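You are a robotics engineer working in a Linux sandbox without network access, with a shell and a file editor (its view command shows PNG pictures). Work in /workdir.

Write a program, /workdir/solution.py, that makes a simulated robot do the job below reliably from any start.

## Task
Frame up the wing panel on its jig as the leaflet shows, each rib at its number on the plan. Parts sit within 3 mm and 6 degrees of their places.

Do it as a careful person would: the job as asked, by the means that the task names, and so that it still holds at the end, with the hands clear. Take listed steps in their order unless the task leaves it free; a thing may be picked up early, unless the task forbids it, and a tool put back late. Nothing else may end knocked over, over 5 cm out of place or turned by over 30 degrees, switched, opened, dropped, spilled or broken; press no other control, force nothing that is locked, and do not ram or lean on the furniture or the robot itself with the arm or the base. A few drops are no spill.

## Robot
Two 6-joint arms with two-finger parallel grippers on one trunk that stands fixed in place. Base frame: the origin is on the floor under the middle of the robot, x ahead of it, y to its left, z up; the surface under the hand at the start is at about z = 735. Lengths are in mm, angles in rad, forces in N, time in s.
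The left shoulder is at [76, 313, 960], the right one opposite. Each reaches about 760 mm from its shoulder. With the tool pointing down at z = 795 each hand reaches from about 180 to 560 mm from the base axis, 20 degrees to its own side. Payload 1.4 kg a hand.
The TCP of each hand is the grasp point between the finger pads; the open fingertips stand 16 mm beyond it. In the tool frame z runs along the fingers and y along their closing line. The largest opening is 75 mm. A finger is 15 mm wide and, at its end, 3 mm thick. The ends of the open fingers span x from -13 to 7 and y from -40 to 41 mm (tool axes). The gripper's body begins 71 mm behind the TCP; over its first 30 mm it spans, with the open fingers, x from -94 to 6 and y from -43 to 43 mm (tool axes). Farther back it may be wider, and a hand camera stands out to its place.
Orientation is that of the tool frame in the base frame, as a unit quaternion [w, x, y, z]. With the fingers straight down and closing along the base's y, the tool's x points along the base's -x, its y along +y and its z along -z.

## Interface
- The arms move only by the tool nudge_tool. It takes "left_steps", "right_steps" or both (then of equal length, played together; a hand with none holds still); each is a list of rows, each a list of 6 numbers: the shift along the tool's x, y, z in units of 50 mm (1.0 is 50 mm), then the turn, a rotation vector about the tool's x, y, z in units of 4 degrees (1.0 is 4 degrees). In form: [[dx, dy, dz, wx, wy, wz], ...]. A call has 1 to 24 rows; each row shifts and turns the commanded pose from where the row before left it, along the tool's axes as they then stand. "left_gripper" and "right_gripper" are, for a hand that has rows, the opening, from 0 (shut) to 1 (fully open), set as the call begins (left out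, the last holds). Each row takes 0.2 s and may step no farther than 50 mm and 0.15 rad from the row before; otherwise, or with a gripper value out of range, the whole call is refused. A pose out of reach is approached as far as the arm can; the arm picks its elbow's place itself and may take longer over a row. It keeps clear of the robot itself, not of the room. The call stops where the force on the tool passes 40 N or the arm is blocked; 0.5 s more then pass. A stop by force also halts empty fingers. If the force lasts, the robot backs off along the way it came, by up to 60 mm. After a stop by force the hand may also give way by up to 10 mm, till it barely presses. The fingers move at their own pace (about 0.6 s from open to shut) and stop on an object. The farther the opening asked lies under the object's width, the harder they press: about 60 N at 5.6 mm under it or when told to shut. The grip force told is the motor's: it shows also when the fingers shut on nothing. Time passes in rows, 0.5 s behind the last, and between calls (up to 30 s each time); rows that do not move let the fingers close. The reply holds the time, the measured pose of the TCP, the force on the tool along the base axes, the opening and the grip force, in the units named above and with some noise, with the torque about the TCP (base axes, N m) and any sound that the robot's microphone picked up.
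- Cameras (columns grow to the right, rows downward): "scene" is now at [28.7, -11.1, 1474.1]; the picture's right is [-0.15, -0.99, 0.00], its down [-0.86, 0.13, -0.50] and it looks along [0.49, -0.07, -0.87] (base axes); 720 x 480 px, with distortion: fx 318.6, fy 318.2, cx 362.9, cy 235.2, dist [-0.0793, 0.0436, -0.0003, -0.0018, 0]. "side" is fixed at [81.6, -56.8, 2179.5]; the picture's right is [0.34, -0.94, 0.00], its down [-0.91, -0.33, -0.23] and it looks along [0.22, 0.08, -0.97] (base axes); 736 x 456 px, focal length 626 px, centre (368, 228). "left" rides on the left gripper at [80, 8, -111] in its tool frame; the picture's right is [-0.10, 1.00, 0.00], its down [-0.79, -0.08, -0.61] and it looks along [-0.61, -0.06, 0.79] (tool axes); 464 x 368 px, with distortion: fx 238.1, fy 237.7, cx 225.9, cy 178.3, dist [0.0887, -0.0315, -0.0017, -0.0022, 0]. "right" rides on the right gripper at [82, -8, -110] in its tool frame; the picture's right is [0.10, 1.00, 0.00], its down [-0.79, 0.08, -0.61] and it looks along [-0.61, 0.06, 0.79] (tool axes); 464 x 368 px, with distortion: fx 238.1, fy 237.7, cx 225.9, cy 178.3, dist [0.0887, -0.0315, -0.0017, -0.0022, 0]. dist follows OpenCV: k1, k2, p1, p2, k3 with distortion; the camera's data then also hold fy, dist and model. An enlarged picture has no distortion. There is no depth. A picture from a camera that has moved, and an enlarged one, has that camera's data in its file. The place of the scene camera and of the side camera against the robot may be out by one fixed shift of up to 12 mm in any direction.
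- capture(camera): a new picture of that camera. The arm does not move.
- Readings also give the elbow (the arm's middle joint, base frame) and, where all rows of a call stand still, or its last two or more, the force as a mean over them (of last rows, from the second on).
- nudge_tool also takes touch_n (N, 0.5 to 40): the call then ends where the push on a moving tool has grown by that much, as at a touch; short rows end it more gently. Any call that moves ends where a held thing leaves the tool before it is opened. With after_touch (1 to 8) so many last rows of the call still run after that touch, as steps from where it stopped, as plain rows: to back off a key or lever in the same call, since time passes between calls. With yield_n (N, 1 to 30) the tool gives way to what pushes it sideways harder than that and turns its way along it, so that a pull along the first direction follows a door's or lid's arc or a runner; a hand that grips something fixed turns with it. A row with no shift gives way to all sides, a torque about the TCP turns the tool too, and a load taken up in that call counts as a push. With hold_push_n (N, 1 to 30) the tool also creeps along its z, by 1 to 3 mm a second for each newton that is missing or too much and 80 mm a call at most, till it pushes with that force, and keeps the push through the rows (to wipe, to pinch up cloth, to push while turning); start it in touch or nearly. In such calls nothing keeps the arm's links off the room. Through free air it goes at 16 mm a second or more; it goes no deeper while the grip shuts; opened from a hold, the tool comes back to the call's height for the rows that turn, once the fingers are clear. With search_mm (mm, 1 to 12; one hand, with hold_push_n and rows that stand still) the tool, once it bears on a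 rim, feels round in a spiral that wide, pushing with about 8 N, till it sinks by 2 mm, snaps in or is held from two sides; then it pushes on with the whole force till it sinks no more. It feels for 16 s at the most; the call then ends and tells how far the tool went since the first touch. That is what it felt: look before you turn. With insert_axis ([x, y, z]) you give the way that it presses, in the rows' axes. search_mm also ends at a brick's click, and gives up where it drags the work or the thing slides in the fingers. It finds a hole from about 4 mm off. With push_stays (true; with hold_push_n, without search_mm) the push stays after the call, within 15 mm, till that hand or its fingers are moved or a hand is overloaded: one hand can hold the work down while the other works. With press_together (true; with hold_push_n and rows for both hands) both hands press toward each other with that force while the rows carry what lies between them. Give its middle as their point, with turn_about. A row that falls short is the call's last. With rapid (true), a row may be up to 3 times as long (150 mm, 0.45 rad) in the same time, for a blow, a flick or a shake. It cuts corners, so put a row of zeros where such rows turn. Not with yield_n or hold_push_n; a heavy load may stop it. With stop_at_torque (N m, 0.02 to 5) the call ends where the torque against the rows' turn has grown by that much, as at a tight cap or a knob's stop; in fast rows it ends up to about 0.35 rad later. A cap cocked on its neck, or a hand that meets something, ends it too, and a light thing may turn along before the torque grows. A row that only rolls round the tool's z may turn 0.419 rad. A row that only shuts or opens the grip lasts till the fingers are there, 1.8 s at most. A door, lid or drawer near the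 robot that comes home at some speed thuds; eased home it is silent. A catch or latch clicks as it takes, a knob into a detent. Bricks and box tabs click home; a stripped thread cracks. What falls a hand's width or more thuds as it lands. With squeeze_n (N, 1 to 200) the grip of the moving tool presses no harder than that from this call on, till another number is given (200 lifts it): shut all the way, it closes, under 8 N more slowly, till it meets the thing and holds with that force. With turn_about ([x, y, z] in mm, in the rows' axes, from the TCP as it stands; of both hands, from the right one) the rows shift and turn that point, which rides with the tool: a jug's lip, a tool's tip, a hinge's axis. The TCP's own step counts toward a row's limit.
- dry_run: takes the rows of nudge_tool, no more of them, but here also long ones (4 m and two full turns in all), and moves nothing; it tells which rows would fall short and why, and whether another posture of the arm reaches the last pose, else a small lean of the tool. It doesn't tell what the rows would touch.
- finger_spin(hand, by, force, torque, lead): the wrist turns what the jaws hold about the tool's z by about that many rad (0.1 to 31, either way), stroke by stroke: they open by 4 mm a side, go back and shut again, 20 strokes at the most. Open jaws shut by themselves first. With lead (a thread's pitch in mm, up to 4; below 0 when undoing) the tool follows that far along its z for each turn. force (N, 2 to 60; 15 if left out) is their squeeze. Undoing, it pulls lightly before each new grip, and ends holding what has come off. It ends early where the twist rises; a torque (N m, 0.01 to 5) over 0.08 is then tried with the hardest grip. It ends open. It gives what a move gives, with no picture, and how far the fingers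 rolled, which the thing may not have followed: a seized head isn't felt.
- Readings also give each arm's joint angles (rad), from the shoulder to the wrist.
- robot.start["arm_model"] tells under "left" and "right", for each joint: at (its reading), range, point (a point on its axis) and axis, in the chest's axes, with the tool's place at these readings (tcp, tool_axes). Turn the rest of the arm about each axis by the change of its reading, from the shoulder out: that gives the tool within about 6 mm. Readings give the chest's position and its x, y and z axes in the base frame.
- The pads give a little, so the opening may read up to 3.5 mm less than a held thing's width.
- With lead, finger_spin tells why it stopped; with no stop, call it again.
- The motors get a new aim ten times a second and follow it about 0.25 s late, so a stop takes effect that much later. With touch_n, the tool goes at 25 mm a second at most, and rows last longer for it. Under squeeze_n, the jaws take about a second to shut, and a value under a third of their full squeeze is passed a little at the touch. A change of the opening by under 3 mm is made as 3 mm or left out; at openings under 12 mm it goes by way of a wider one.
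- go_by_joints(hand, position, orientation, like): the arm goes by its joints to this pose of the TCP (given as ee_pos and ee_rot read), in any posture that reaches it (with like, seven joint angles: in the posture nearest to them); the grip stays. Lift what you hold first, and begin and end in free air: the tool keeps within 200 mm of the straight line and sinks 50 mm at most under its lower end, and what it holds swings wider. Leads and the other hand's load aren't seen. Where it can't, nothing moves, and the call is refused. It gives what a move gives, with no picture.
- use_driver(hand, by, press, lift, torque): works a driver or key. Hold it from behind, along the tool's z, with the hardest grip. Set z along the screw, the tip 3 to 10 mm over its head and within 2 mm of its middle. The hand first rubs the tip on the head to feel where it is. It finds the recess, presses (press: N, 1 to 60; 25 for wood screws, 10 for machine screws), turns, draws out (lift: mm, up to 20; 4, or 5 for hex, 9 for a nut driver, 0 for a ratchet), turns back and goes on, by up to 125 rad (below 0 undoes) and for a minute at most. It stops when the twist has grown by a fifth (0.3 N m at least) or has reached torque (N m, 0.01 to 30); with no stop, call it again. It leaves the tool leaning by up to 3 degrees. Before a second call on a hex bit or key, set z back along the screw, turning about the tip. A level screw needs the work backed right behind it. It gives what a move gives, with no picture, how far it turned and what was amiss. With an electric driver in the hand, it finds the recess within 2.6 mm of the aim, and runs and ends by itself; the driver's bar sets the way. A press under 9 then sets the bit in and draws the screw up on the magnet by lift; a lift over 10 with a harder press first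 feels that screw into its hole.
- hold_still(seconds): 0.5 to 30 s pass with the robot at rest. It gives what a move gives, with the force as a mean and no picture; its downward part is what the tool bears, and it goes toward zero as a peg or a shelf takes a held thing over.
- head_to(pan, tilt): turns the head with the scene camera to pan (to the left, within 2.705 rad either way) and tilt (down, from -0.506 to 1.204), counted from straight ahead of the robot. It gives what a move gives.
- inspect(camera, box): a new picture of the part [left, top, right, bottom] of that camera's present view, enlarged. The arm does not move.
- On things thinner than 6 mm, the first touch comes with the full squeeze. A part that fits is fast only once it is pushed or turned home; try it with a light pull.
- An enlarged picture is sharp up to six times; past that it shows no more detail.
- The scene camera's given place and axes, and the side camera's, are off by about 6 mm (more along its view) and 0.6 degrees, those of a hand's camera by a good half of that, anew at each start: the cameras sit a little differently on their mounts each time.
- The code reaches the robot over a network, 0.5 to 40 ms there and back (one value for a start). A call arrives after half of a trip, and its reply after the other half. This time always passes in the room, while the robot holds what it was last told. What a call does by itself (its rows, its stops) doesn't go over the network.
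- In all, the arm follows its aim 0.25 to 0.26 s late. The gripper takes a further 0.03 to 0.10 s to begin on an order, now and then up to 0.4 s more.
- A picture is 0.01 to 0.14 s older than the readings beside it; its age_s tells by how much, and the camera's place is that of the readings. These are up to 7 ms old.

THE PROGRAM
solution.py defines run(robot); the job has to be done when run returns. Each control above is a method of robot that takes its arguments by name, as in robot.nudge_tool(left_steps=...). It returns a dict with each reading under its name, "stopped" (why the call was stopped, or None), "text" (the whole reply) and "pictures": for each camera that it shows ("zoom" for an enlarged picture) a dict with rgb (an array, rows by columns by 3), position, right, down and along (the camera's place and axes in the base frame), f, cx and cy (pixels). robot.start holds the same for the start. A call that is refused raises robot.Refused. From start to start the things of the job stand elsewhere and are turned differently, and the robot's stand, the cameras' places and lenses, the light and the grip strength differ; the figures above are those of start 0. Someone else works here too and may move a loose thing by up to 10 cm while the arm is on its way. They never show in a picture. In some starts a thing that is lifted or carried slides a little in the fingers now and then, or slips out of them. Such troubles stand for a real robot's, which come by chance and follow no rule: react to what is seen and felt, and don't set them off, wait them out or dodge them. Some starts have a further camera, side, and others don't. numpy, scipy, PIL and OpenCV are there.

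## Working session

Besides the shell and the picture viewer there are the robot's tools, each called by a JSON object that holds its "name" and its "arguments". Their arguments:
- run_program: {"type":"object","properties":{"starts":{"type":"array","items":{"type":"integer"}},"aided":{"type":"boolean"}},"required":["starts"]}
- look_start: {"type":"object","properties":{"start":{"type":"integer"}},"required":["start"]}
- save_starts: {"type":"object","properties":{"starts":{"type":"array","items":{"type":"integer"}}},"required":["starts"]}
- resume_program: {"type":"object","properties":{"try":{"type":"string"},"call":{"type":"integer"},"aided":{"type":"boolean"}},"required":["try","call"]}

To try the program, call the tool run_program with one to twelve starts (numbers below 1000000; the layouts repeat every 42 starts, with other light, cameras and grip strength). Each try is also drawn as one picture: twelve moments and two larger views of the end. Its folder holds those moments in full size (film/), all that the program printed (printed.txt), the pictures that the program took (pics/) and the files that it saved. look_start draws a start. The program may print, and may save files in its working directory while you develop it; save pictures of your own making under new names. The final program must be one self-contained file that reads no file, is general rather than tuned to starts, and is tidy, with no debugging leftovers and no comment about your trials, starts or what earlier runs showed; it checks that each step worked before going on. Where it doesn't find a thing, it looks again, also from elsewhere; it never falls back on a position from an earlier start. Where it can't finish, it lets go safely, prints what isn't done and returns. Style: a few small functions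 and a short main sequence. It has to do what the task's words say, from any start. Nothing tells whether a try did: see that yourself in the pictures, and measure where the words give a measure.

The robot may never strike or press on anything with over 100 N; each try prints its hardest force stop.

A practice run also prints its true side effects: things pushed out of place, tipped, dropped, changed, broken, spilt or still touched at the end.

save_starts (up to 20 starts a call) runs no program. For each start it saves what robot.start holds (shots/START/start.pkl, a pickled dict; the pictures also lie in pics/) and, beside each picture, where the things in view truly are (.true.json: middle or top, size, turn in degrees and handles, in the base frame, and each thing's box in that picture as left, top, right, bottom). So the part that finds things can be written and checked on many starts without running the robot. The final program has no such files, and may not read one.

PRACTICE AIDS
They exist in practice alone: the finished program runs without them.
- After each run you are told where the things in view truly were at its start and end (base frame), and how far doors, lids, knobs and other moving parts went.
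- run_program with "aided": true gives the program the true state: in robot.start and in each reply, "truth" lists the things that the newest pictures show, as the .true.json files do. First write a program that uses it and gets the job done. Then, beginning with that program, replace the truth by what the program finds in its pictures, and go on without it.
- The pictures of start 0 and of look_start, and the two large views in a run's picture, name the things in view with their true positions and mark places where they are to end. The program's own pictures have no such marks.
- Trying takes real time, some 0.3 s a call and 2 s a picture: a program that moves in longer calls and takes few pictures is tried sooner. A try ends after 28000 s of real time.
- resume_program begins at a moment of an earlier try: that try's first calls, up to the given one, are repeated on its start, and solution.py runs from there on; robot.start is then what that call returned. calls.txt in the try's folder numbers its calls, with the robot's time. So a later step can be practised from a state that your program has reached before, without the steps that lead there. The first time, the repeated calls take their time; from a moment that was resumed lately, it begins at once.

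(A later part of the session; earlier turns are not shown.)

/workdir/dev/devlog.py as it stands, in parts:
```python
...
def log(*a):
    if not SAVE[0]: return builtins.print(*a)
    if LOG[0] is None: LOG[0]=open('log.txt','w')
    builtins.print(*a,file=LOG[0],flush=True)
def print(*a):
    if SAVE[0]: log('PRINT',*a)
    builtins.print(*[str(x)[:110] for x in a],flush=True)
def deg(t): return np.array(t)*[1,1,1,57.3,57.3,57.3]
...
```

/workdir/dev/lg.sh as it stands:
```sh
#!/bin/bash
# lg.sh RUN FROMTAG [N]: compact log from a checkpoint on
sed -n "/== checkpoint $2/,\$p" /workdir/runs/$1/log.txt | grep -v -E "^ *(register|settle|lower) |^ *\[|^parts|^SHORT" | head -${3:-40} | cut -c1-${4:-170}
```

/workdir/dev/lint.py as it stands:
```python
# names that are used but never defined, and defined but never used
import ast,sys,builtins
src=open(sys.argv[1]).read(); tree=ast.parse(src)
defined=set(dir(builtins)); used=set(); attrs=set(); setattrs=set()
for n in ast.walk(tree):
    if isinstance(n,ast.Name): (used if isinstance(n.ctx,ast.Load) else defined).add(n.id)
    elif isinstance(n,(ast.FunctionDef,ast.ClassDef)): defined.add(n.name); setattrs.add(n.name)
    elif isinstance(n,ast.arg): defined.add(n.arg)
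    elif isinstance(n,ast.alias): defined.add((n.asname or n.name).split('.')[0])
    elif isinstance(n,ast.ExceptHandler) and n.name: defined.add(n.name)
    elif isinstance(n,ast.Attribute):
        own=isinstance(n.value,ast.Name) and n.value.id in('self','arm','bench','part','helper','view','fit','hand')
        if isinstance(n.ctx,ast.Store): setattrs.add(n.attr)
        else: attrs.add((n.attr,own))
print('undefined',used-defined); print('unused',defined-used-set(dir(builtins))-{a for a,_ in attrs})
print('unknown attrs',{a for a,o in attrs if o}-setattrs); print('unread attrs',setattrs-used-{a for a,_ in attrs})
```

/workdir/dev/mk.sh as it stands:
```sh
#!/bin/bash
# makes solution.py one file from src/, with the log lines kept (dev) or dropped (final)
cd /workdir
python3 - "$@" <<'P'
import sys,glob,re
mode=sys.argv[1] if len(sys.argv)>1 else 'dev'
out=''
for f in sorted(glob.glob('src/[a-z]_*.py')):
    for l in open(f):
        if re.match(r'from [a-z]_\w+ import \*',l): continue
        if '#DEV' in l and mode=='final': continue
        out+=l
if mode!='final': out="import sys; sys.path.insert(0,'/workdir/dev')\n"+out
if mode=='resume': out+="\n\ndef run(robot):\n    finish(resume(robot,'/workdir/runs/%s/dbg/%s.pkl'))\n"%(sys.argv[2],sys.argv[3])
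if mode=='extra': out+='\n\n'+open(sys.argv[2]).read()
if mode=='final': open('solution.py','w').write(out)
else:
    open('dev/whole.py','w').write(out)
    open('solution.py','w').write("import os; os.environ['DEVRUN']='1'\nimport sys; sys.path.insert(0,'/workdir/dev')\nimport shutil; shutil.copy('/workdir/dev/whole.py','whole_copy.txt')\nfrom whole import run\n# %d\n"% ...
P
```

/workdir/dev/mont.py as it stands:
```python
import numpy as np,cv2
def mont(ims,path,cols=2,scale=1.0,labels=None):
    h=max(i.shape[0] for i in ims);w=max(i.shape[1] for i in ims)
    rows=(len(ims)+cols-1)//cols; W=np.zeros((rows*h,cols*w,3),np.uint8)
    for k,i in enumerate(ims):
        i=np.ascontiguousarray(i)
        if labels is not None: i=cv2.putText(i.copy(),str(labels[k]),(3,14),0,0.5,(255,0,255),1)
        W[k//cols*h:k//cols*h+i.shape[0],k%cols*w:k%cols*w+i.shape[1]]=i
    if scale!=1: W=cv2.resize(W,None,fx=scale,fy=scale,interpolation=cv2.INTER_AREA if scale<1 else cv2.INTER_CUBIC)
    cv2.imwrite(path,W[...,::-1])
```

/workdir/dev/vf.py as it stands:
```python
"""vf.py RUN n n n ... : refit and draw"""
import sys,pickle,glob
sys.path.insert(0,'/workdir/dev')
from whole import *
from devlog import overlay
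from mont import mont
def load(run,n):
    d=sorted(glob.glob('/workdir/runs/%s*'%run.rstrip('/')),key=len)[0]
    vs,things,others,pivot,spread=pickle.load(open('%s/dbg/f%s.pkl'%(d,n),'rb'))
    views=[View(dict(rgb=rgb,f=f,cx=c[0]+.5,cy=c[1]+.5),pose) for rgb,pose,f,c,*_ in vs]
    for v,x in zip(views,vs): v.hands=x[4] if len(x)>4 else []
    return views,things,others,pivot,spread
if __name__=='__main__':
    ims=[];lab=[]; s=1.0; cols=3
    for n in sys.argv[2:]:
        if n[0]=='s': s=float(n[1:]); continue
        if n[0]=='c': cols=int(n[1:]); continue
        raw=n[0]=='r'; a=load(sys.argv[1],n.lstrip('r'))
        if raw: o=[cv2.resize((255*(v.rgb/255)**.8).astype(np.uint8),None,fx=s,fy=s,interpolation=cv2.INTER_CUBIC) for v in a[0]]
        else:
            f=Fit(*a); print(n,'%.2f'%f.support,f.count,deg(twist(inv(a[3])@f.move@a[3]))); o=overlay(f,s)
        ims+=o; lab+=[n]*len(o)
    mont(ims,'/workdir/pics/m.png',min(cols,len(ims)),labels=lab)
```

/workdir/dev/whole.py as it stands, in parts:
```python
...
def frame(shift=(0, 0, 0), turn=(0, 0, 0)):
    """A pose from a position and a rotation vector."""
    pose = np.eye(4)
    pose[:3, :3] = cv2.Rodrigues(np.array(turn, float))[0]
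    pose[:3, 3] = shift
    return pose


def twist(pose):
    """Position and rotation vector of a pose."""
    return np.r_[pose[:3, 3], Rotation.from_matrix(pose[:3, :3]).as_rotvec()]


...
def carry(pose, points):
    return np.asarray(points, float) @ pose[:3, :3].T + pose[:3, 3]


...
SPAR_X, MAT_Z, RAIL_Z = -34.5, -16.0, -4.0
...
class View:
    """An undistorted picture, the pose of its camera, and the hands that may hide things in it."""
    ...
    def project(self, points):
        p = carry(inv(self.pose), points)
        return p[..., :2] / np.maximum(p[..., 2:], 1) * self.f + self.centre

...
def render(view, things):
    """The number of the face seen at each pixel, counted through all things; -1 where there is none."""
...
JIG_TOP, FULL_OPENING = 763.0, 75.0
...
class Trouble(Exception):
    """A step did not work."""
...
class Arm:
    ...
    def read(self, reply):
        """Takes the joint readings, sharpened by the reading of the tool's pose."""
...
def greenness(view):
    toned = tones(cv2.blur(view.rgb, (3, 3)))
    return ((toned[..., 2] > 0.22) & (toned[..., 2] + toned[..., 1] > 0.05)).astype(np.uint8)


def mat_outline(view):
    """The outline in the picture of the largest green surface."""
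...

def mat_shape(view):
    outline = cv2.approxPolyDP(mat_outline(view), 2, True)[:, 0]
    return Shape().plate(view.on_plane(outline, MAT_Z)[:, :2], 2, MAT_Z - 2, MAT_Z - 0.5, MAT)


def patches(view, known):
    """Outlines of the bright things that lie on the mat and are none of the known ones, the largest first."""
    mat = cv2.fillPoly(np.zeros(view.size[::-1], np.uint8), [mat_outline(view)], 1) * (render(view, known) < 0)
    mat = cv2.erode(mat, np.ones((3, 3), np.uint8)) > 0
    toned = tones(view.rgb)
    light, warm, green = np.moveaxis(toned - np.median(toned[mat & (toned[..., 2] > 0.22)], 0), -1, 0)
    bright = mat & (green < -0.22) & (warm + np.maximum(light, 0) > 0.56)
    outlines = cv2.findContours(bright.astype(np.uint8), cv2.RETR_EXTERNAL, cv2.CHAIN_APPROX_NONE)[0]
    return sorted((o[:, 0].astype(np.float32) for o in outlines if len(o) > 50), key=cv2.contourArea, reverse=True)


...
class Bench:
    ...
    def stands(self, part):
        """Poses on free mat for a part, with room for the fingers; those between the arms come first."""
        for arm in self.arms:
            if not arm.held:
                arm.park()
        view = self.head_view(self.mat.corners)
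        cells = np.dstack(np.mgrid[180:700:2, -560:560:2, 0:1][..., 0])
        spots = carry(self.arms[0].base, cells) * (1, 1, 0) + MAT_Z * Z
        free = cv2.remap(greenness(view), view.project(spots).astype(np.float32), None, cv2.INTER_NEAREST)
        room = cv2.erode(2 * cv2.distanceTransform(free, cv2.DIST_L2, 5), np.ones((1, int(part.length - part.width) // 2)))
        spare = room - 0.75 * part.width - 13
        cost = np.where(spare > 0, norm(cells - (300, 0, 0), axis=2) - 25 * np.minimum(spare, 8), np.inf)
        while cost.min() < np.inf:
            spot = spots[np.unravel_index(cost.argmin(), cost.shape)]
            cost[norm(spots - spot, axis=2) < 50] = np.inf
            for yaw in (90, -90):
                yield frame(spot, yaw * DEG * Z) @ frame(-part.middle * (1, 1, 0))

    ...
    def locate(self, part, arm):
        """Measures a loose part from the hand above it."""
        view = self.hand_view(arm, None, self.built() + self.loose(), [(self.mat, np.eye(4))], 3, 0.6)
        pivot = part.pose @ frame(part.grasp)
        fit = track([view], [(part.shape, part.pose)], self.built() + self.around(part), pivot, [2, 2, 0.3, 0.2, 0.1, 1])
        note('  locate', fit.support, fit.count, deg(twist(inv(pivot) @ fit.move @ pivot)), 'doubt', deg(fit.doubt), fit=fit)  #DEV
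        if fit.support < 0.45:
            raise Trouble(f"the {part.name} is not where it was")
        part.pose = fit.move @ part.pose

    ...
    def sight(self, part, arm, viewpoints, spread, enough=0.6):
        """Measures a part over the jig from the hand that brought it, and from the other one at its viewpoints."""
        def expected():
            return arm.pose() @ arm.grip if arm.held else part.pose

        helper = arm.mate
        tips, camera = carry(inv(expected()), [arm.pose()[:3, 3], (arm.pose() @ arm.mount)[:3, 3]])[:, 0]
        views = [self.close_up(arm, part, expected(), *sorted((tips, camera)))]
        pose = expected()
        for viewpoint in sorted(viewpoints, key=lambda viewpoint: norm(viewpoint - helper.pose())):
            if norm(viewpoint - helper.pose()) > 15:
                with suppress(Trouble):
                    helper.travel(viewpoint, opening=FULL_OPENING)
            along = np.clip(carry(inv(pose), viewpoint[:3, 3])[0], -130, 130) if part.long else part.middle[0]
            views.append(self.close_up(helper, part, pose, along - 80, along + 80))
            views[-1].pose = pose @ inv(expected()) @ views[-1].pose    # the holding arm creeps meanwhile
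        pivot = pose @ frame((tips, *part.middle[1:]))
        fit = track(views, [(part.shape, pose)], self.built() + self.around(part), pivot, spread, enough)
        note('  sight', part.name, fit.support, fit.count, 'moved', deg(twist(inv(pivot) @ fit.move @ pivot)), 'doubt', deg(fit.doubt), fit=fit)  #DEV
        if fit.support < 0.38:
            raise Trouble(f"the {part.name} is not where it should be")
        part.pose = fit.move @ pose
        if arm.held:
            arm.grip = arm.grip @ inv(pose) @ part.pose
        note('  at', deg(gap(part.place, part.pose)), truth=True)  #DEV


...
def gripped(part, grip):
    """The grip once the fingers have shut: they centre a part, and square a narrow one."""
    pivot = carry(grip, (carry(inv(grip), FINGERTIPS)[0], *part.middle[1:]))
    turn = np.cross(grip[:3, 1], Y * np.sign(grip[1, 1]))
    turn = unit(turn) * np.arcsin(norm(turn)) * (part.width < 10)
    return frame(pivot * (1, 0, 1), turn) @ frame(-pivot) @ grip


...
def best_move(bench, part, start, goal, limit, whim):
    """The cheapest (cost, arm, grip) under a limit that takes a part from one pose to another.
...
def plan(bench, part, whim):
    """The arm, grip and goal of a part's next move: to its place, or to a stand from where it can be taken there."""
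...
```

View /workdir/runs/030_start3/film.png

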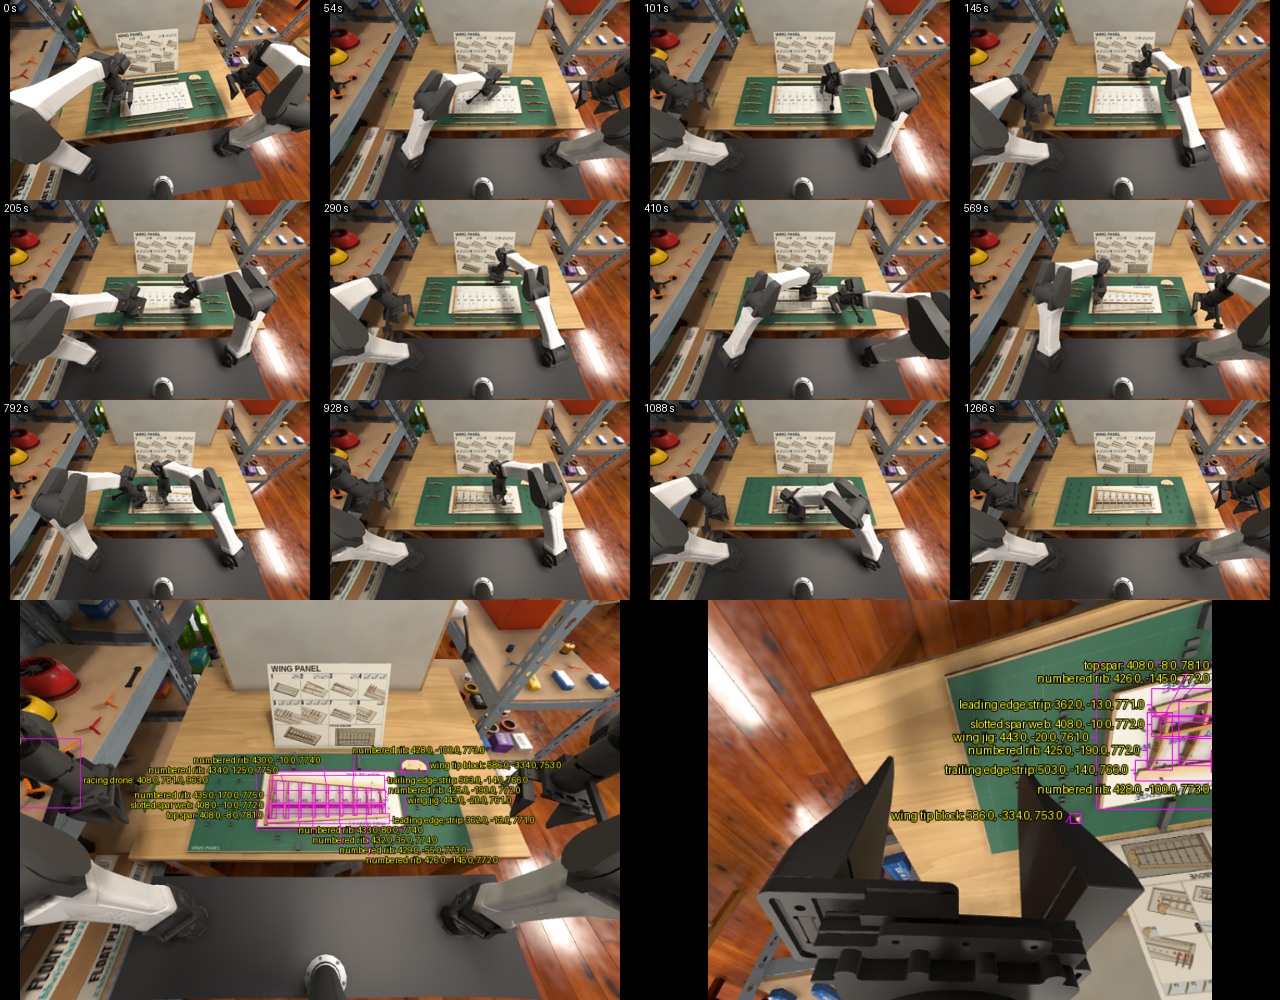

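```bash
cd /workdir; sed -n '/== checkpoint tip/,$p' runs/030_start3/log.txt | head -20 | cut -c1-200; ls runs/030_start3/pics | grep png | sed -n '/^5[34]/p' | head; cat runs/030_start3/pics/542_zoom.json 2>/dev/null | head -c 600; cat dev/t19.py
```

```text
== checkpoint tip block calls 538 robot time 1183.3 real 1707 cpu 110
PRINT tip block: the tip block is out of reach
jig [0.33 0.84 0.84] [ 0.28 -0.02  0.    0.   -0.    0.  ] [f203]
confirm tip block [0.9  0.38] [ 119.89 -312.59  -16.9    -0.16   -0.16   86.05] [f204]
parts
 [] 
PRINT tip block: the tip block is out of reach
jig [0.33 0.84 0.84] [-0.03  0.04  0.    0.   -0.    0.  ] [f205]
confirm tip block [0.9  0.34] [ 119.94 -312.76  -17.01   -0.2    -0.15   86.03] [f206]
parts
 [] 
PRINT tip block: the tip block is out of reach
jig [0.32 0.84 0.84] [ 0.02 -0.05  0.    0.   -0.   -0.  ] [f207]
confirm tip block [0.9  0.39] [ 120.06 -312.78  -17.1    -0.25   -0.12   85.99] [f208]
parts
 [] 
PRINT tip block: the tip block is out of reach
jig [0.31 0.85 0.85] [-0. -0.  0.  0. -0.  0.] [f209]
confirm tip block [0.9  0.39] [ 120.2  -312.91  -17.28   -0.29   -0.09   85.97] [f210]
parts
540_zoom.png
from vf import *
import whole
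old,start=pickle.load(open('../runs/024_start0/dbg/leading_edge.pkl','rb'))
class R: pass
r=R(); r.start=start
bench=Bench(r)
for a,b in zip(bench.arms,old.arms): a.mount=b.mount
p=kit()[-1]; p.pose=old.parts[-1].pose; a=bench.arms[1]; print(twist(a.mount))
for jx,jy in [(493,-70),(493,-120),(493,30)]:
    a.base=frame((-jx,-jy,-763))
    for c,g in grips(p,True):
        tool=p.pose@inv(g); out=unit((tool[:3, 3] - carry(a.base, a.points[0])) * (1, 1, 0))
        ok=[a.reach(frame(6*out+up*Z)@tool) for up in (0,30)]
        if ok[0] is not None:
            print(jx,jy,c,ok,(tool@a.mount)[:3,3],[can_hold(a,gripped(p,g),frame((-160,y,-16),yaw*DEG*Z)@frame(-p.middle*(1,1,0))) for y in (-285,) for yaw in (90,-90)])
```

```bash
cd /workdir/dev; cat > t21.py <<'E'
from vf import *
import whole, json, time
whole.note=lambda *a,**k:None
def setup(run):
    bench,start=pickle.load(open('../runs/%s/dbg/tip_block.pkl'%run,'rb'))
    n=int([l for l in open('../runs/%s/log.txt'%run) if l.startswith('== checkpoint tip')][0].split('calls ')[1].split()[0])
    f=[f for f in sorted(glob.glob('../runs/%s/pics/*_zoom.json'%run)) if int(f.split('/')[-1].split('_')[0])>n][0]
    j=json.load(open(f)); im=cv2.imread(f[:-4]+'png')[...,::-1]
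    return bench,start,j,im
if __name__=='__main__':
    bench,start,j,im=setup(sys.argv[1]); print(j, im.shape)
    pic=dict(rgb=im,f=j.get('f') or j['fx'],cx=j['cx'],cy=j['cy'])
    view=View(pic,bench.eye@bench.head)
    bench.head_view=lambda p:view
    for a in bench.arms: a.park=lambda *a:None
    part=bench.parts[-1]
    out=cv2.resize(im,None,fx=1.6,fy=1.6)
    S=list(itertools.islice(bench.stands(part),60))
    for p in S:
        c1=best_move(bench,part,p,part.place,np.inf,0); c2=best_move(bench,part,part.pose,p,np.inf,0)
        print(deg(twist(p@frame(part.middle))),c1[0],c2[0])
        cv2.polylines(out,[cv2.convexHull(np.round(view.project(carry(p,part.shape.corners))*1.6).astype(np.int32))],True,(255,0,0))
    g=cv2.resize(greenness(view)*255,None,fx=1.6,fy=1.6)
    cv2.imwrite('../pics/m.png',np.r_[out[100:-100,:,::-1],np.dstack([g]*3)[100:-100]])
E
python3 t21.py 030_start3
```

```text
{'position': [316.0, -95.6, 894.6], 'right': [-0.9957, -0.0916, -0.0135], 'down': [-0.0753, 0.7172, 0.6928], ' (374, 464, 3)
[201.79 -92.07  -9.97   0.     0.    90.01] inf 82.48910564416445
[201.79 -92.07  -9.97   0.     0.   -90.01] inf inf
[251.84 -97.67  -9.97   0.     0.    90.01] inf inf
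[251.84 -97.67  -9.97   0.     0.   -90.01] inf inf
```

```bash
cd /workdir/dev; python3 - <<'E'
import re
s=open('t21.py').read()
s=s.replace("if int(f.split('/')[-1].split('_')[0])>n][0]","if int(f.split('/')[-1].split('_')[0])>n and json.load(open(f))['position'][2]>1400][0]")
open('t21.py','w').write(s)
E
python3 t21.py 030_start3
```

```text
{'position': [29.3, -0.1, 1473.8], 'right': [-0.0012, -1.0, 0.0], 'down': [-0.8677, 0.001, -0.4971], 'along':  (482, 720, 3)
```

View /workdir/pics/m.png

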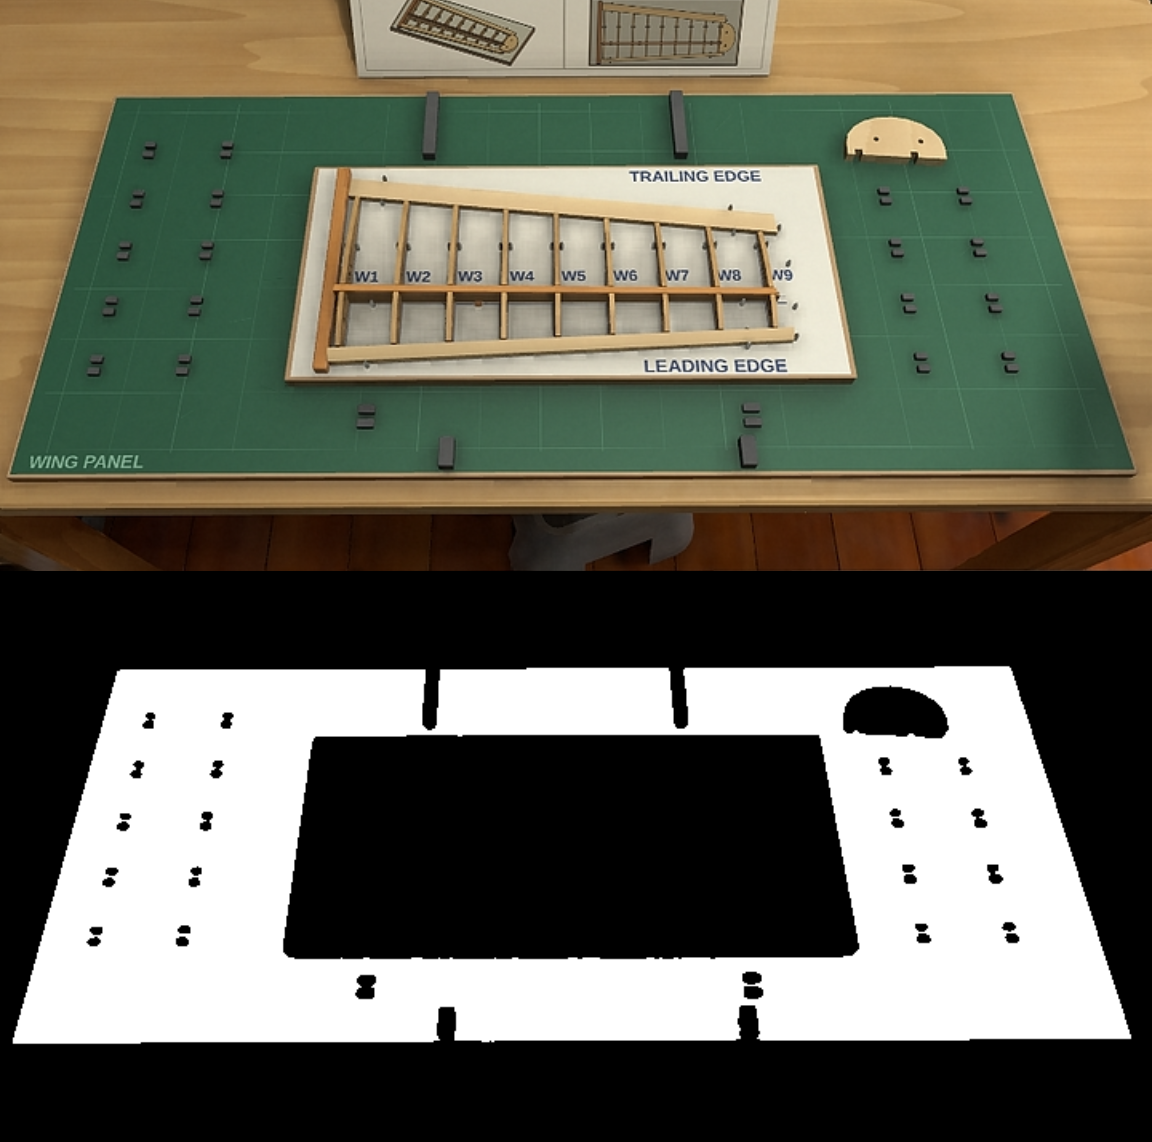

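```bash
cd /workdir/dev; cat > t22.py <<'E'
from t21 import *
bench,start,j,im=setup(sys.argv[1])
view=View(dict(rgb=im,f=j.get('f') or j['fx'],cx=j['cx'],cy=j['cy']),bench.eye@bench.head)
cells = np.dstack(np.mgrid[-260:260:2, -560:560:2, 0:1][..., 0])
spots=cells+MAT_Z*Z
free = cv2.remap(greenness(view), view.project(spots).astype(np.float32), None, cv2.INTER_NEAREST)
room=2*cv2.distanceTransform(free, cv2.DIST_L2, 5)
for y in (-450,-400,-350,-320,-280,-250,-200,0): 
    c=(y+560)//2; r=room[:,c]; print(y, 'green x from',cells[free[:,c]>0,c,0][[0,-1]], 'best near',r[:100].max(), cells[r[:100].argmax(),c,0],'far',r[170:].max(), cells[170+r[170:].argmax(),c,0])
n,l,st,ce=cv2.connectedComponentsWithStats(1-free)
for s in st[1:]: print((s[1]*2-260,(s[1]+s[3])*2-260),(s[0]*2-560,(s[0]+s[2])*2-560))
E
python3 t22.py 030_start3; cd ..; for s in 6 7 13 16 17 19; do echo "--- $s"; dev/lg.sh 030_start$s tip 14 | cut -c1-150; done
```

```text
--- 6
== checkpoint tip block calls 582 robot time 1319.1 real 1918 cpu 107
plan tip block 4.38 right [  0.1  -23.5   23.57   0.    -5.     0.  ] [ -17.93 -173.05    0.      0.      0.      0.  ] 
  locate 0.89 257 [ 0.03  0.   -0.04  0.01 -0.    0.12] doubt [0.11 0.06 0.18 0.19 0.09 0.14] [f188]
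  closed 45.60 51.90 [-0.66  0.25 -0.41  0.18 -0.16 -0.03] 
  sight tip block 0.82 315 moved [ 0.59  0.03 -0.51  0.33  0.25 -0.15] doubt [0.04 0.04 0.06 0.17 0.05 0.1 ] [f191]
  at [ 1.55 -1.79 31.72 -0.91  0.02 -0.37] true [ -17. -199.   38.  -90.    0.]
  sight tip block 0.85 296 moved [-0.1   0.04 -0.17  0.58  0.33 -0.02] doubt [0.04 0.04 0.03 0.11 0.05 0.11] [f194]
  at [ 0.09  0.55  8.73  0.21 -0.08 -0.03] true [ -18. -196.   15.  -90.    1.]
  down off 0.57 0.65 rest 9.19 
  sight tip block 0.87 317 moved [ 0.1  -0.23 -8.78 -0.45  0.11  0.22] doubt [0.04 0.03 0.03 0.12 0.06 0.08] [f197]
  at [ 0.1   0.33 -0.25 -0.24  0.04  0.2 ] true [ -18. -196.    6.  -90.    0.]
PLACED tip block True 0.48 0.28 
--- 7
== checkpoint tip block calls 564 robot time 1271.7 real 1950 cpu 112
plan tip block 113.63 right [ -4.68 -20.8   22.63  -6.54 -24.42 -29.52] [ -99.68 -442.97  -16.      0.      0.    -90.01] 
  locate 0.88 258 [-0.   -0.05 -0.05 -0.04  0.04 -0.08] doubt [0.15 0.1  0.16 0.17 0.09 0.13] [f199]
  closed 45.20 52.00 [-0.45  0.57  0.75 -0.03 -0.16  0.32] 
plan tip block 3.00 right [  0.1  -23.5   23.57   0.    -5.     0.  ] [ -17.93 -173.05    0.      0.      0.      0.  ] 
   WIDE 0.26 0.51 [ 9.65 40.67  2.72  6.86 -6.21  5.52] 
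  locate 0.49 109 [-0.21 -0.31  0.03 -0.01  0.   -0.98] doubt [0.21 0.12 0.23 0.19 0.1  0.35] [f201]
  closed 0.00 36.60 [-0.8   0.86 -0.17 -0.02  0.31 -0.09] 
PRINT tip block: the tip block is not between the fingers
jig [0.29 0.82 0.82] [ 0.37  0.36 -0.   -0.   -0.   -0.  ] [f202]
confirm tip block [0.18 0.32] [ -21.94 -172.03   -5.45   -6.44    1.26   -0.17] [f203]
PRINT tip block: the tip block is not found
jig [0.29 0.82 0.82] [ 0.  0. -0. -0. -0. -0.] [f204]
PRINT tip block: the tip block is not found
--- 13
== checkpoint tip block calls 453 robot time 993.9 real 1512 cpu 102
plan tip block 0.00 right [  0.1  -23.5   23.57   0.    -5.     0.  ] [ -17.93 -173.05    0.      0.      0.      0.  ] 
  locate 0.89 255 [-0.01  0.02  0.13  0.03  0.    0.1 ] doubt [0.1  0.05 0.18 0.19 0.09 0.13] [f178]
  closed 45.60 56.90 [ 1.01 -0.02 -0.22  0.16 -0.2   0.41] 
  sight tip block 0.84 300 moved [ 0.44 -0.09 -1.08 -0.14 -0.23 -0.52] doubt [0.04 0.04 0.06 0.19 0.05 0.1 ] [f181]
  at [ 0.15 -3.36 30.22 -0.36 -0.15 -0.36] true [ -19. -200.   36.  -90.    0.]
  sight tip block 0.85 291 moved [-0.13 -0.04  0.04 -0.17  0.25  0.03] doubt [0.04 0.04 0.03 0.11 0.05 0.1 ] [f184]
  at [ 0.17  0.07  8.52 -0.26 -0.09  0.06] true [ -18. -197.   15.  -90.    0.]
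  down off 0.22 0.20 rest 8.55 
        TRUTH rib9 [374. -90. 772. -90.   2.] change [0. 0. 0. 0. 2.]
  sight tip block 0.86 309 moved [-0.26 -0.27 -8.73  0.13 -0.02 -0.13] doubt [0.04 0.03 0.03 0.12 0.06 0.09] [f187]
  at [-0.03 -0.23 -0.15 -0.12 -0.11 -0.06] true [ -18. -197.    6.  -90.    0.]
PLACED tip block True 0.29 0.24 
--- 16
== checkpoint tip block calls 555 robot time 1229.5 real 1794 cpu 114
plan tip block 1.45 right [  0.1  -23.5   23.57   0.    -5.     0.  ] [ -17.93 -173.05    0.      0.      0.      0.  ] 
  locate 0.89 260 [ 0.04  0.03 -0.06  0.04 -0.02  0.06] doubt [0.11 0.06 0.18 0.19 0.09 0.14] [f198]
  closed 45.60 59.70 [ 1.12  0.57 -0.79  0.16 -0.17  0.08] 
  sight tip block 0.83 319 moved [-0.23 -0.12  0.53 -0.02 -0.39 -0.27] doubt [0.04 0.04 0.06 0.18 0.05 0.1 ] [f201]
  at [ 3.51 -2.5  30.84 -0.24  0.11 -0.18] true [ -16. -199.   37.  -90.    1.]
  sight tip block 0.87 304 moved [ 0.02  0.01 -0.11 -0.31  0.33  0.07] doubt [0.04 0.04 0.03 0.11 0.05 0.11] [f204]
  at [ 1.65 -0.66  9.57 -0.53 -0.16 -0.08] true [ -17. -197.   16.  -90.    1.]
  down off 1.65 0.41 rest 9.62 
  RETRY the tip block has not gone in 
  sight tip block 0.82 352 moved [ 0.17 -0.06  0.01 -0.29 -0.48 -0.04] doubt [0.04 0.04 0.03 0.11 0.04 0.11] [f207]
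  at [-0.19 -1.45 24.32  0.15 -0.01 -0.17] true [ -19. -197.   30.  -90.    0.]
  sight tip block 0.86 301 moved [-0.09 -0.    0.07 -0.04  0.31  0.08] doubt [0.04 0.04 0.03 0.11 0.05 0.1 ] [f210]
  at [ 0.45 -0.76  9.26 -0.19 -0.04  0.07] true [ -18. -197.   16.  -90.    0.]
--- 17
== checkpoint tip block calls 592 robot time 1220.0 real 1863 cpu 160
plan tip block 117.50 right [ -6.46 -19.77  21.74  -8.64 -32.24 -29.16] [-103.09 -441.56  -16.      0.      0.    -90.01] 
  locate 0.83 248 [-0.33  0.24  0.25 -0.02  0.03  0.1 ] doubt [0.2  0.11 0.15 0.16 0.08 0.14] [f274]
  closed 44.90 53.30 [-0.26  0.6   0.56  0.07 -0.25  0.11] 
plan tip block 3.00 right [  0.1  -23.5   23.57   0.    -5.     0.  ] [ -17.93 -173.05    0.      0.      0.      0.  ] 
   WIDE 0.23 0.50 [11.27 41.28  0.18  8.13 -7.82  7.07] 
  locate 0.46 108 [-0.11 -0.09  0.01 -0.01 -0.   -0.46] doubt [0.21 0.12 0.24 0.19 0.1  0.38] [f276]
  closed 0.00 41.40 [-0.25  1.12  0.93 -0.04  0.38 -0.06] 
PRINT tip block: the tip block is not between the fingers
jig [0.27 0.76 0.76] [ 1.87  0.11 -0.   -0.   -0.    0.  ] [f277]
confirm trailing edge [0.68 0.44] [ 73.39   7.43   0.67  -6.13   5.91 -96.4 ] [f278]
confirm tip block [0.18 0.31] [ -21.97 -171.45   -5.37   -5.      1.29   -0.22] [f279]
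PRINT tip block: the tip block is not found
jig [0.27 0.76 0.76] [ 0.  0. -0. -0. -0. -0.] [f280]
--- 19
== checkpoint tip block calls 530 robot time 1172.5 real 1743 cpu 111
plan tip block 7.30 right [  0.1  -23.5   23.57   0.    -5.     0.  ] [ -17.93 -173.05    0.      0.      0.      0.  ] 
  locate 0.90 258 [0.02 0.03 0.03 0.04 0.   0.1 ] doubt [0.11 0.05 0.18 0.19 0.09 0.13] [f202]
  closed 45.50 59.40 [-0.31  0.65 -1.19  0.09 -0.11  0.06] 
  sight tip block 0.80 324 moved [ 0.27 -0.13 -0.32 -0.57 -0.55 -0.48] doubt [0.04 0.04 0.05 0.15 0.05 0.1 ] [f205]
  at [ 6.93 -2.72 30.86 -0.35  0.29 -0.3 ] true [ -13. -199.   37.  -90.    0.]
  sight tip block 0.80 267 moved [ 0.01 -0.06  0.26 -0.36 -0.25 -0.07] doubt [0.04 0.04 0.04 0.11 0.05 0.11] [f208]
  at [-0.32 -0.3   7.97  0.03  0.25 -0.31] true [ -19. -196.   14.  -90.    0.]
  down off 0.58 0.79 rest 8.55 
  sight tip block 0.87 323 moved [ 1.01  0.21 -8.11 -0.15  0.19  0.82] doubt [0.04 0.03 0.03 0.12 0.06 0.08] [f211]
  at [ 0.29 -0.1  -0.21 -0.11  0.44  0.51] true [ -18. -196.    6.  -89.    0.]
PLACED tip block True 0.71 0.57 Traceback (most recent call last):
  File "/workdir/dev/t22.py", line 9, in <module>
    c=(y+560)//2; r=room[:,c]; print(y, 'green x from',cells[free[:,c]>0,c,0][[0,-1]], 'best near',r[:100].max(), cells[r[:100].argmax(),c,0],'far',r[170:].max(), cells[170+r[170:].argmax(),c,0])
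                                                       ~~~~~~~~~~~~~~~~~~~~~~^^^^^^^^
IndexError: index 0 is out of bounds for axis 0 with size 0
```

```bash
cd /workdir/dev; sed -i 's/for y in (-450,-400/for y in (-420,-400/' t22.py; python3 t22.py 030_start3
```

```text
-420 green x from [-176  202] best near 26.0 -152 far 26.0 80
-400 green x from [-176  202] best near 45.96279 -132 far 38.0 166
-350 green x from [-176  200] best near 43.544193 -134 far 19.1814 96
-320 green x from [-176  200] best near 43.937992 -134 far 19.5752 98
-280 green x from [-178  200] best near 44.0 -136 far 18.393799 102
-250 green x from [-178  200] best near 38.0 -142 far 28.775196 172
-200 green x from [-178  200] best near 36.0 -144 far 42.0 160
0 green x from [-176  202] best near 36.0 -142 far 42.0 162
(np.int32(-260), np.int32(260)) (np.int32(-560), np.int32(560))
(np.int32(-142), np.int32(-132)) (np.int32(-156), np.int32(-140))
(np.int32(-142), np.int32(-120)) (np.int32(162), np.int32(178))
(np.int32(-130), np.int32(-118)) (np.int32(-156), np.int32(-140))
(np.int32(-108), np.int32(122)) (np.int32(-242), np.int32(242))
(np.int32(-94), np.int32(-86)) (np.int32(-378), np.int32(-364))
(np.int32(-94), np.int32(-86)) (np.int32(-302), np.int32(-290))
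(np.int32(-94), np.int32(-86)) (np.int32(322), np.int32(334))
(np.int32(-94), np.int32(-76)) (np.int32(396), np.int32(408))
(np.int32(-84), np.int32(-76)) (np.int32(-376), np.int32(-364))
(np.int32(-84), np.int32(-76)) (np.int32(-302), np.int32(-292))
(np.int32(-82), np.int32(-74)) (np.int32(322), np.int32(334))
(np.int32(-38), np.int32(-20)) (np.int32(-378), np.int32(-364))
(np.int32(-38), np.int32(-20)) (np.int32(-302), np.int32(-290))
(np.int32(-38), np.int32(-30)) (np.int32(322), np.int32(332))
(np.int32(-38), np.int32(-20)) (np.int32(396), np.int32(408))
(np.int32(-28), np.int32(-18)) (np.int32(322), np.int32(332))
(np.int32(18), np.int32(38)) (np.int32(-378), np.int32(-364))
(np.int32(18), np.int32(28)) (np.int32(-302), np.int32(-290))
(np.int32(18), np.int32(38)) (np.int32(322), np.int32(334))
(np.int32(18), np.int32(28)) (np.int32(396), np.int32(408))
(np.int32(30), np.int32(38)) (np.int32(-302), np.int32(-292))
(np.int32(30), np.int32(36)) (np.int32(396), np.int32(408))
(np.int32(74), np.int32(94)) (np.int32(-378), np.int32(-366))
(np.int32(74), np.int32(94)) (np.int32(-302), np.int32(-290))
(np.int32(74), np.int32(94)) (np.int32(322), np.int32(334))
(np.int32(74), np.int32(94)) (np.int32(396), np.int32(408))
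(np.int32(116), np.int32(180)) (np.int32(-366), np.int32(-264))
(np.int32(130), np.int32(150)) (np.int32(322), np.int32(332))
(np.int32(132), np.int32(150)) (np.int32(396), np.int32(408))
```

```bash
cd /workdir; python3 - <<'E'
import glob,re,collections,numpy as np
D=collections.defaultdict(list)
for f in glob.glob('runs/030_*/log.txt'):
    cur=None
    for l in open(f):
        if l.startswith('== checkpoint'): cur=l.split('checkpoint ')[1].split(' calls')[0]; cur='rib' if cur.startswith('rib') else cur
        m=re.match(r'\s*locate ([\d.]+)',l)
        if m: D['locate',cur].append(float(m[1]))
        m=re.match(r'\s*sight \D+\d? ([\d.]+) \d+ moved',l)
        if m: D['sight',cur].append(float(m[1]))
        m=re.match(r'\s*register ([\d.]+)',l)
        if m: D['register',cur].append(float(m[1]))
        m=re.match(r'confirm (\D+\d?) \[([\d.]+)',l)
        if m: D['confirm',m[1][:3]].append(float(m[2]))
        m=re.match(r'(rib W\d|leading edge|trailing edge|spar web|top spar|tip block) ([\d.]+) \[',l)
        if m: D['find',m[1][:5]].append(float(m[2]))
for k in sorted(D,key=str): v=np.sort(D[k]); print(k,len(v),v[:6],np.median(v))
E
grep -h "TRUTH" runs/030_*/log.txt | awk '{print $2,$3,$4}' | cut -d'[' -f1 | sort | uniq -c
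```

```text
('confirm', 'rib') 54 [0.83 0.83 0.83 0.83 0.83 0.83] 0.855
('confirm', 'spa') 6 [0.82 0.83 0.83 0.83 0.83 0.84] 0.83
('confirm', 'tip') 44 [0.18 0.18 0.89 0.89 0.89 0.89] 0.9
('confirm', 'top') 6 [0.87 0.87 0.88 0.88 0.88 0.89] 0.88
('confirm', 'tra') 11 [0.43 0.58 0.61 0.62 0.62 0.63] 0.63
('find', 'leadi') 12 [0.9 0.9 0.9 0.9 0.9 0.9] 0.9
('find', 'rib W') 108 [0.83 0.83 0.84 0.84 0.84 0.84] 0.86
('find', 'spar ') 12 [0.81 0.81 0.83 0.83 0.84 0.84] 0.84
('find', 'tip b') 12 [0.88 0.89 0.89 0.89 0.89 0.89] 0.89
('find', 'top s') 12 [0.76 0.76 0.78 0.85 0.86 0.86] 0.865
('find', 'trail') 12 [0.79 0.88 0.88 0.89 0.9  0.9 ] 0.905
('locate', 'leading edge') 12 [0.81 0.86 0.87 0.87 0.87 0.88] 0.885
('locate', 'rib') 144 [0.72 0.77 0.78 0.79 0.8  0.8 ] 0.87
('locate', 'spar web') 12 [0.73 0.79 0.82 0.82 0.83 0.86] 0.87
('locate', 'tip block') 8 [0.46 0.49 0.83 0.88 0.89 0.89] 0.885
('locate', 'top spar') 13 [0.68 0.82 0.83 0.84 0.84 0.91] 0.91
('locate', 'trailing edge') 18 [0.39 0.45 0.47 0.48 0.49 0.56] 0.9
('register', 'leading edge') 132 [0.69 0.69 0.7  0.7  0.7  0.7 ] 0.79
('register', 'rib') 826 [0.62 0.63 0.65 0.65 0.65 0.65] 0.8
('register', 'spar web') 144 [0.67 0.67 0.68 0.69 0.7  0.72] 0.8
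('register', 'tip block') 36 [0.5  0.51 0.64 0.64 0.65 0.65] 0.68
('register', 'top spar') 130 [0.61 0.61 0.62 0.63 0.63 0.64] 0.71
('register', 'trailing edge') 138 [0.7  0.71 0.71 0.72 0.73 0.73] 0.8
('register', None) 163 [0.71 0.73 0.76 0.78 0.78 0.79] 0.84
('sight', 'leading edge') 40 [0.68 0.68 0.68 0.7  0.7  0.71] 0.76
('sight', 'rib') 341 [0.64 0.64 0.65 0.66 0.66 0.67] 0.79
('sight', 'spar web') 44 [0.7  0.72 0.73 0.76 0.76 0.76] 0.83
('sight', 'tip block') 14 [0.8  0.8  0.82 0.82 0.83 0.84] 0.85
('sight', 'top spar') 39 [0.58 0.58 0.58 0.6  0.6  0.61] 0.69
('sight', 'trailing edge') 40 [0.8  0.81 0.81 0.82 0.82 0.83] 0.87
      4 leading edge strip
      3 rib9 
      7 slotted spar web
      1 wing jig 
```

```bash
cd /workdir; cp -r src dev/src_030; python3 - <<'E'
def sub(f,a,b):
    s=open(f).read(); assert s.count(a)==1,(f,a,s.count(a)); open(f,'w').write(s.replace(a,b))
e='src/e_bench.py'; f='src/f_job.py'
sub(e,'''def mat_shape(view):''','''def mat_mask(view):
    return cv2.erode(cv2.fillPoly(np.zeros(view.size[::-1], np.uint8), [mat_outline(view)], 1), np.ones((3, 3), np.uint8))


def mat_shape(view):''')
sub(e,'''    mat = cv2.fillPoly(np.zeros(view.size[::-1], np.uint8), [mat_outline(view)], 1) * (render(view, known) < 0)
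    mat = cv2.erode(mat, np.ones((3, 3), np.uint8)) > 0
''','''    mat = mat_mask(view) > cv2.dilate((render(view, known) >= 0).astype(np.uint8), np.ones((3, 3), np.uint8))
''')
sub(e,'''        cells = np.dstack(np.mgrid[180:700:2, -560:560:2, 0:1][..., 0])
        spots = carry(self.arms[0].base, cells) * (1, 1, 0) + MAT_Z * Z
        free = cv2.remap(greenness(view), view.project(spots).astype(np.float32), None, cv2.INTER_NEAREST)
        room = cv2.erode(2 * cv2.distanceTransform(free, cv2.DIST_L2, 5), np.ones((1, int(part.length - part.width) // 2)))
        spare = room - 0.75 * part.width - 13
        cost = np.where(spare > 0, norm(cells - (300, 0, 0), axis=2) - 25 * np.minimum(spare, 8), np.inf)
''','''        low, high = self.mat.corners.min(0) - 10, self.mat.corners.max(0) + 10
        spots = np.dstack(np.mgrid[low[0]:high[0]:2, low[1]:high[1]:2, MAT_Z:MAT_Z + 1][..., 0])
        green, mat = (cv2.remap(mask, view.project(spots).astype(np.float32), None, cv2.INTER_NEAREST)
                      for mask in (greenness(view), mat_mask(view)))
        free, inside = (2 * cv2.distanceTransform(mask, cv2.DIST_L2, 5) for mask in (green | (1 - cv2.erode(mat, None)), mat))
        spare = np.minimum(free - part.opening / 2 - 4, inside - part.width / 2 - 10)
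        spare = cv2.erode(spare, np.ones((1, int(part.length - part.width) // 2)))
        between = carry(self.arms[0].base, (300, 0, JIG_TOP))
        cost = np.where(spare > 0, norm(spots - between, axis=2) - 25 * np.minimum(spare, 8), np.inf)
''')
sub(e,'''        if fit.support < 0.45:
            raise Trouble(f"the {part.name} is not where it was")''','''        if fit.support < 0.6:
            raise Trouble(f"the {part.name} is not where it was")''')
sub(e,"if fit.support < 0.38:","if fit.support < 0.47:")
sub(f,'''they centre a part, and square a narrow one."""''','''they centre a part and square it."""''')
sub(f,"np.arcsin(norm(turn)) * (part.width < 10)","np.arcsin(norm(turn))")
E
grep -n "def gripped" -A7 src/f_job.py; dev/mk.sh; python3 dev/lint.py dev/whole.py; cd dev; python3 t21.py 030_start3 | head -40
```

```text
25:def gripped(part, grip):
26-    """The grip once the fingers have shut: they centre a part and square it."""
27-    pivot = carry(grip, (carry(inv(grip), FINGERTIPS)[0], *part.middle[1:]))
28-    turn = np.cross(grip[:3, 1], Y * np.sign(grip[1, 1]))
29-    turn = unit(turn) * np.arcsin(norm(turn))
30-    return frame(pivot * (1, 0, 1), turn) @ frame(-pivot) @ grip
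31-
32-
undefined set()
unused {'_', 'run', 'resume', '__init__'}
unknown attrs set()
unread attrs {'run', 'resid', '__init__'}
{'position': [29.3, -0.1, 1473.8], 'right': [-0.0012, -1.0, 0.0], 'down': [-0.8677, 0.001, -0.4971], 'along':  (482, 720, 3)
[-137.5   290.49   -9.97    0.      0.     90.01] inf 86.08588012238573
[-137.5   290.49   -9.97    0.      0.    -90.01] inf 89.13411008605809
[-139.5  -285.51   -9.97    0.      0.     90.01] 0.0 29.071989008950695
[-139.5  -285.51   -9.97    0.      0.    -90.01] 3.0 32.07186621365626
[-139.5   340.49   -9.97    0.      0.     90.01] inf inf
[-139.5   340.49   -9.97    0.      0.    -90.01] inf inf
[-139.5  -335.51   -9.97    0.      0.     90.01] 0.0 29.071989008950695
[-139.5  -335.51   -9.97    0.      0.    -90.01] 3.0 32.07186621365626
[164.5   16.49  -9.97   0.     0.    90.01] inf inf
[164.5   16.49  -9.97   0.     0.   -90.01] inf inf
[164.5  -33.51  -9.97   0.     0.    90.01] inf inf
[164.5  -33.51  -9.97   0.     0.   -90.01] inf inf
[164.5  206.49  -9.97   0.     0.    90.01] inf inf
[164.5  206.49  -9.97   0.     0.   -90.01] inf inf
[ 164.5  -197.51   -9.97    0.      0.     90.01] inf inf
[ 164.5  -197.51   -9.97    0.      0.    -90.01] inf inf
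[-139.5  -385.51   -9.97    0.      0.     90.01] 0.0 29.071989008950695
[-139.5  -385.51   -9.97    0.      0.    -90.01] 3.0 32.07186621365626
[162.5  256.49  -9.97   0.     0.    90.01] inf inf
[162.5  256.49  -9.97   0.     0.   -90.01] inf inf
[-139.5   390.49   -9.97    0.      0.     90.01] inf inf
[-139.5   390.49   -9.97    0.      0.    -90.01] inf inf
```

```bash
cd /workdir/dev; cat > t23.py <<'E'
from t21 import *
for run in sys.argv[1:]:
    bench,start,j,im=setup(run)
    view=View(dict(rgb=im,f=j.get('f') or j['fx'],cx=j['cx'],cy=j['cy']),bench.eye@bench.head)
    bench.head_view=lambda p:view
    for a in bench.arms: a.park=lambda *a:None
    part=bench.parts[-1]; t=time.time()
    try:
        arm,grip,goal=plan(bench,part,0)
        print(run,-arm.base[:2,3],arm.side,deg(twist(inv(grip)@DOWN)),deg(twist(goal@frame(part.middle))),time.time()-t)
    except Trouble as e: print(run,e)
E
python3 t23.py 030_start{3,4,7,9,10,15,17,18}
```

```text
030_start3 [438.48 -19.94] right [  0.09 -23.47  23.57   0.87  -4.95  19.99] [-139.5  -285.51   -9.97    0.      0.     90.01] 1.1781566143035889
030_start4 [443.37  30.68] right [ -2.53 -22.58  23.34  -2.62 -14.85 -19.89] [-140.95 -285.43   -9.97    0.      0.     90.01] 1.3628954887390137
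030_start7 [ 440.88 -114.79] right [   5.08  -21.65   22.63  -34.71   -6.12 -156.57] [-140.09 -285.68   -9.97    0.      0.     90.01] 2.714214324951172
030_start9 [438.91 -70.15] right [ -5.08 -21.65  22.63  -4.36 -24.75 -19.68] [-142.89 -276.43   -9.97    0.      0.     90.01] 2.2720184326171875
030_start10 [459.69  28.28] right [ -7.01 -20.95  21.74  -5.76 -32.66 -19.44] [-139.82 -287.75   -9.97    0.      0.     90.01] 3.3968117237091064
030_start15 [452.45 -17.92] right [ -5.08 -21.65  22.63  -4.36 -24.75 -19.68] [-141.27 -280.96   -9.97    0.      0.     90.01] 2.3091979026794434
030_start17 [ 443.89 -119.9 ] right [   5.08  -21.65   22.63  -34.71   -6.12 -156.57] [-143.23 -274.17   -9.97    0.      0.     90.01] 2.4727301597595215
030_start18 [479.8 -71.6] right [   6.46  -19.77   21.74  -42.84  -11.48 -144.63] [-138.94 -286.43   -9.97    0.      0.     90.01] 2.257758855819702
```

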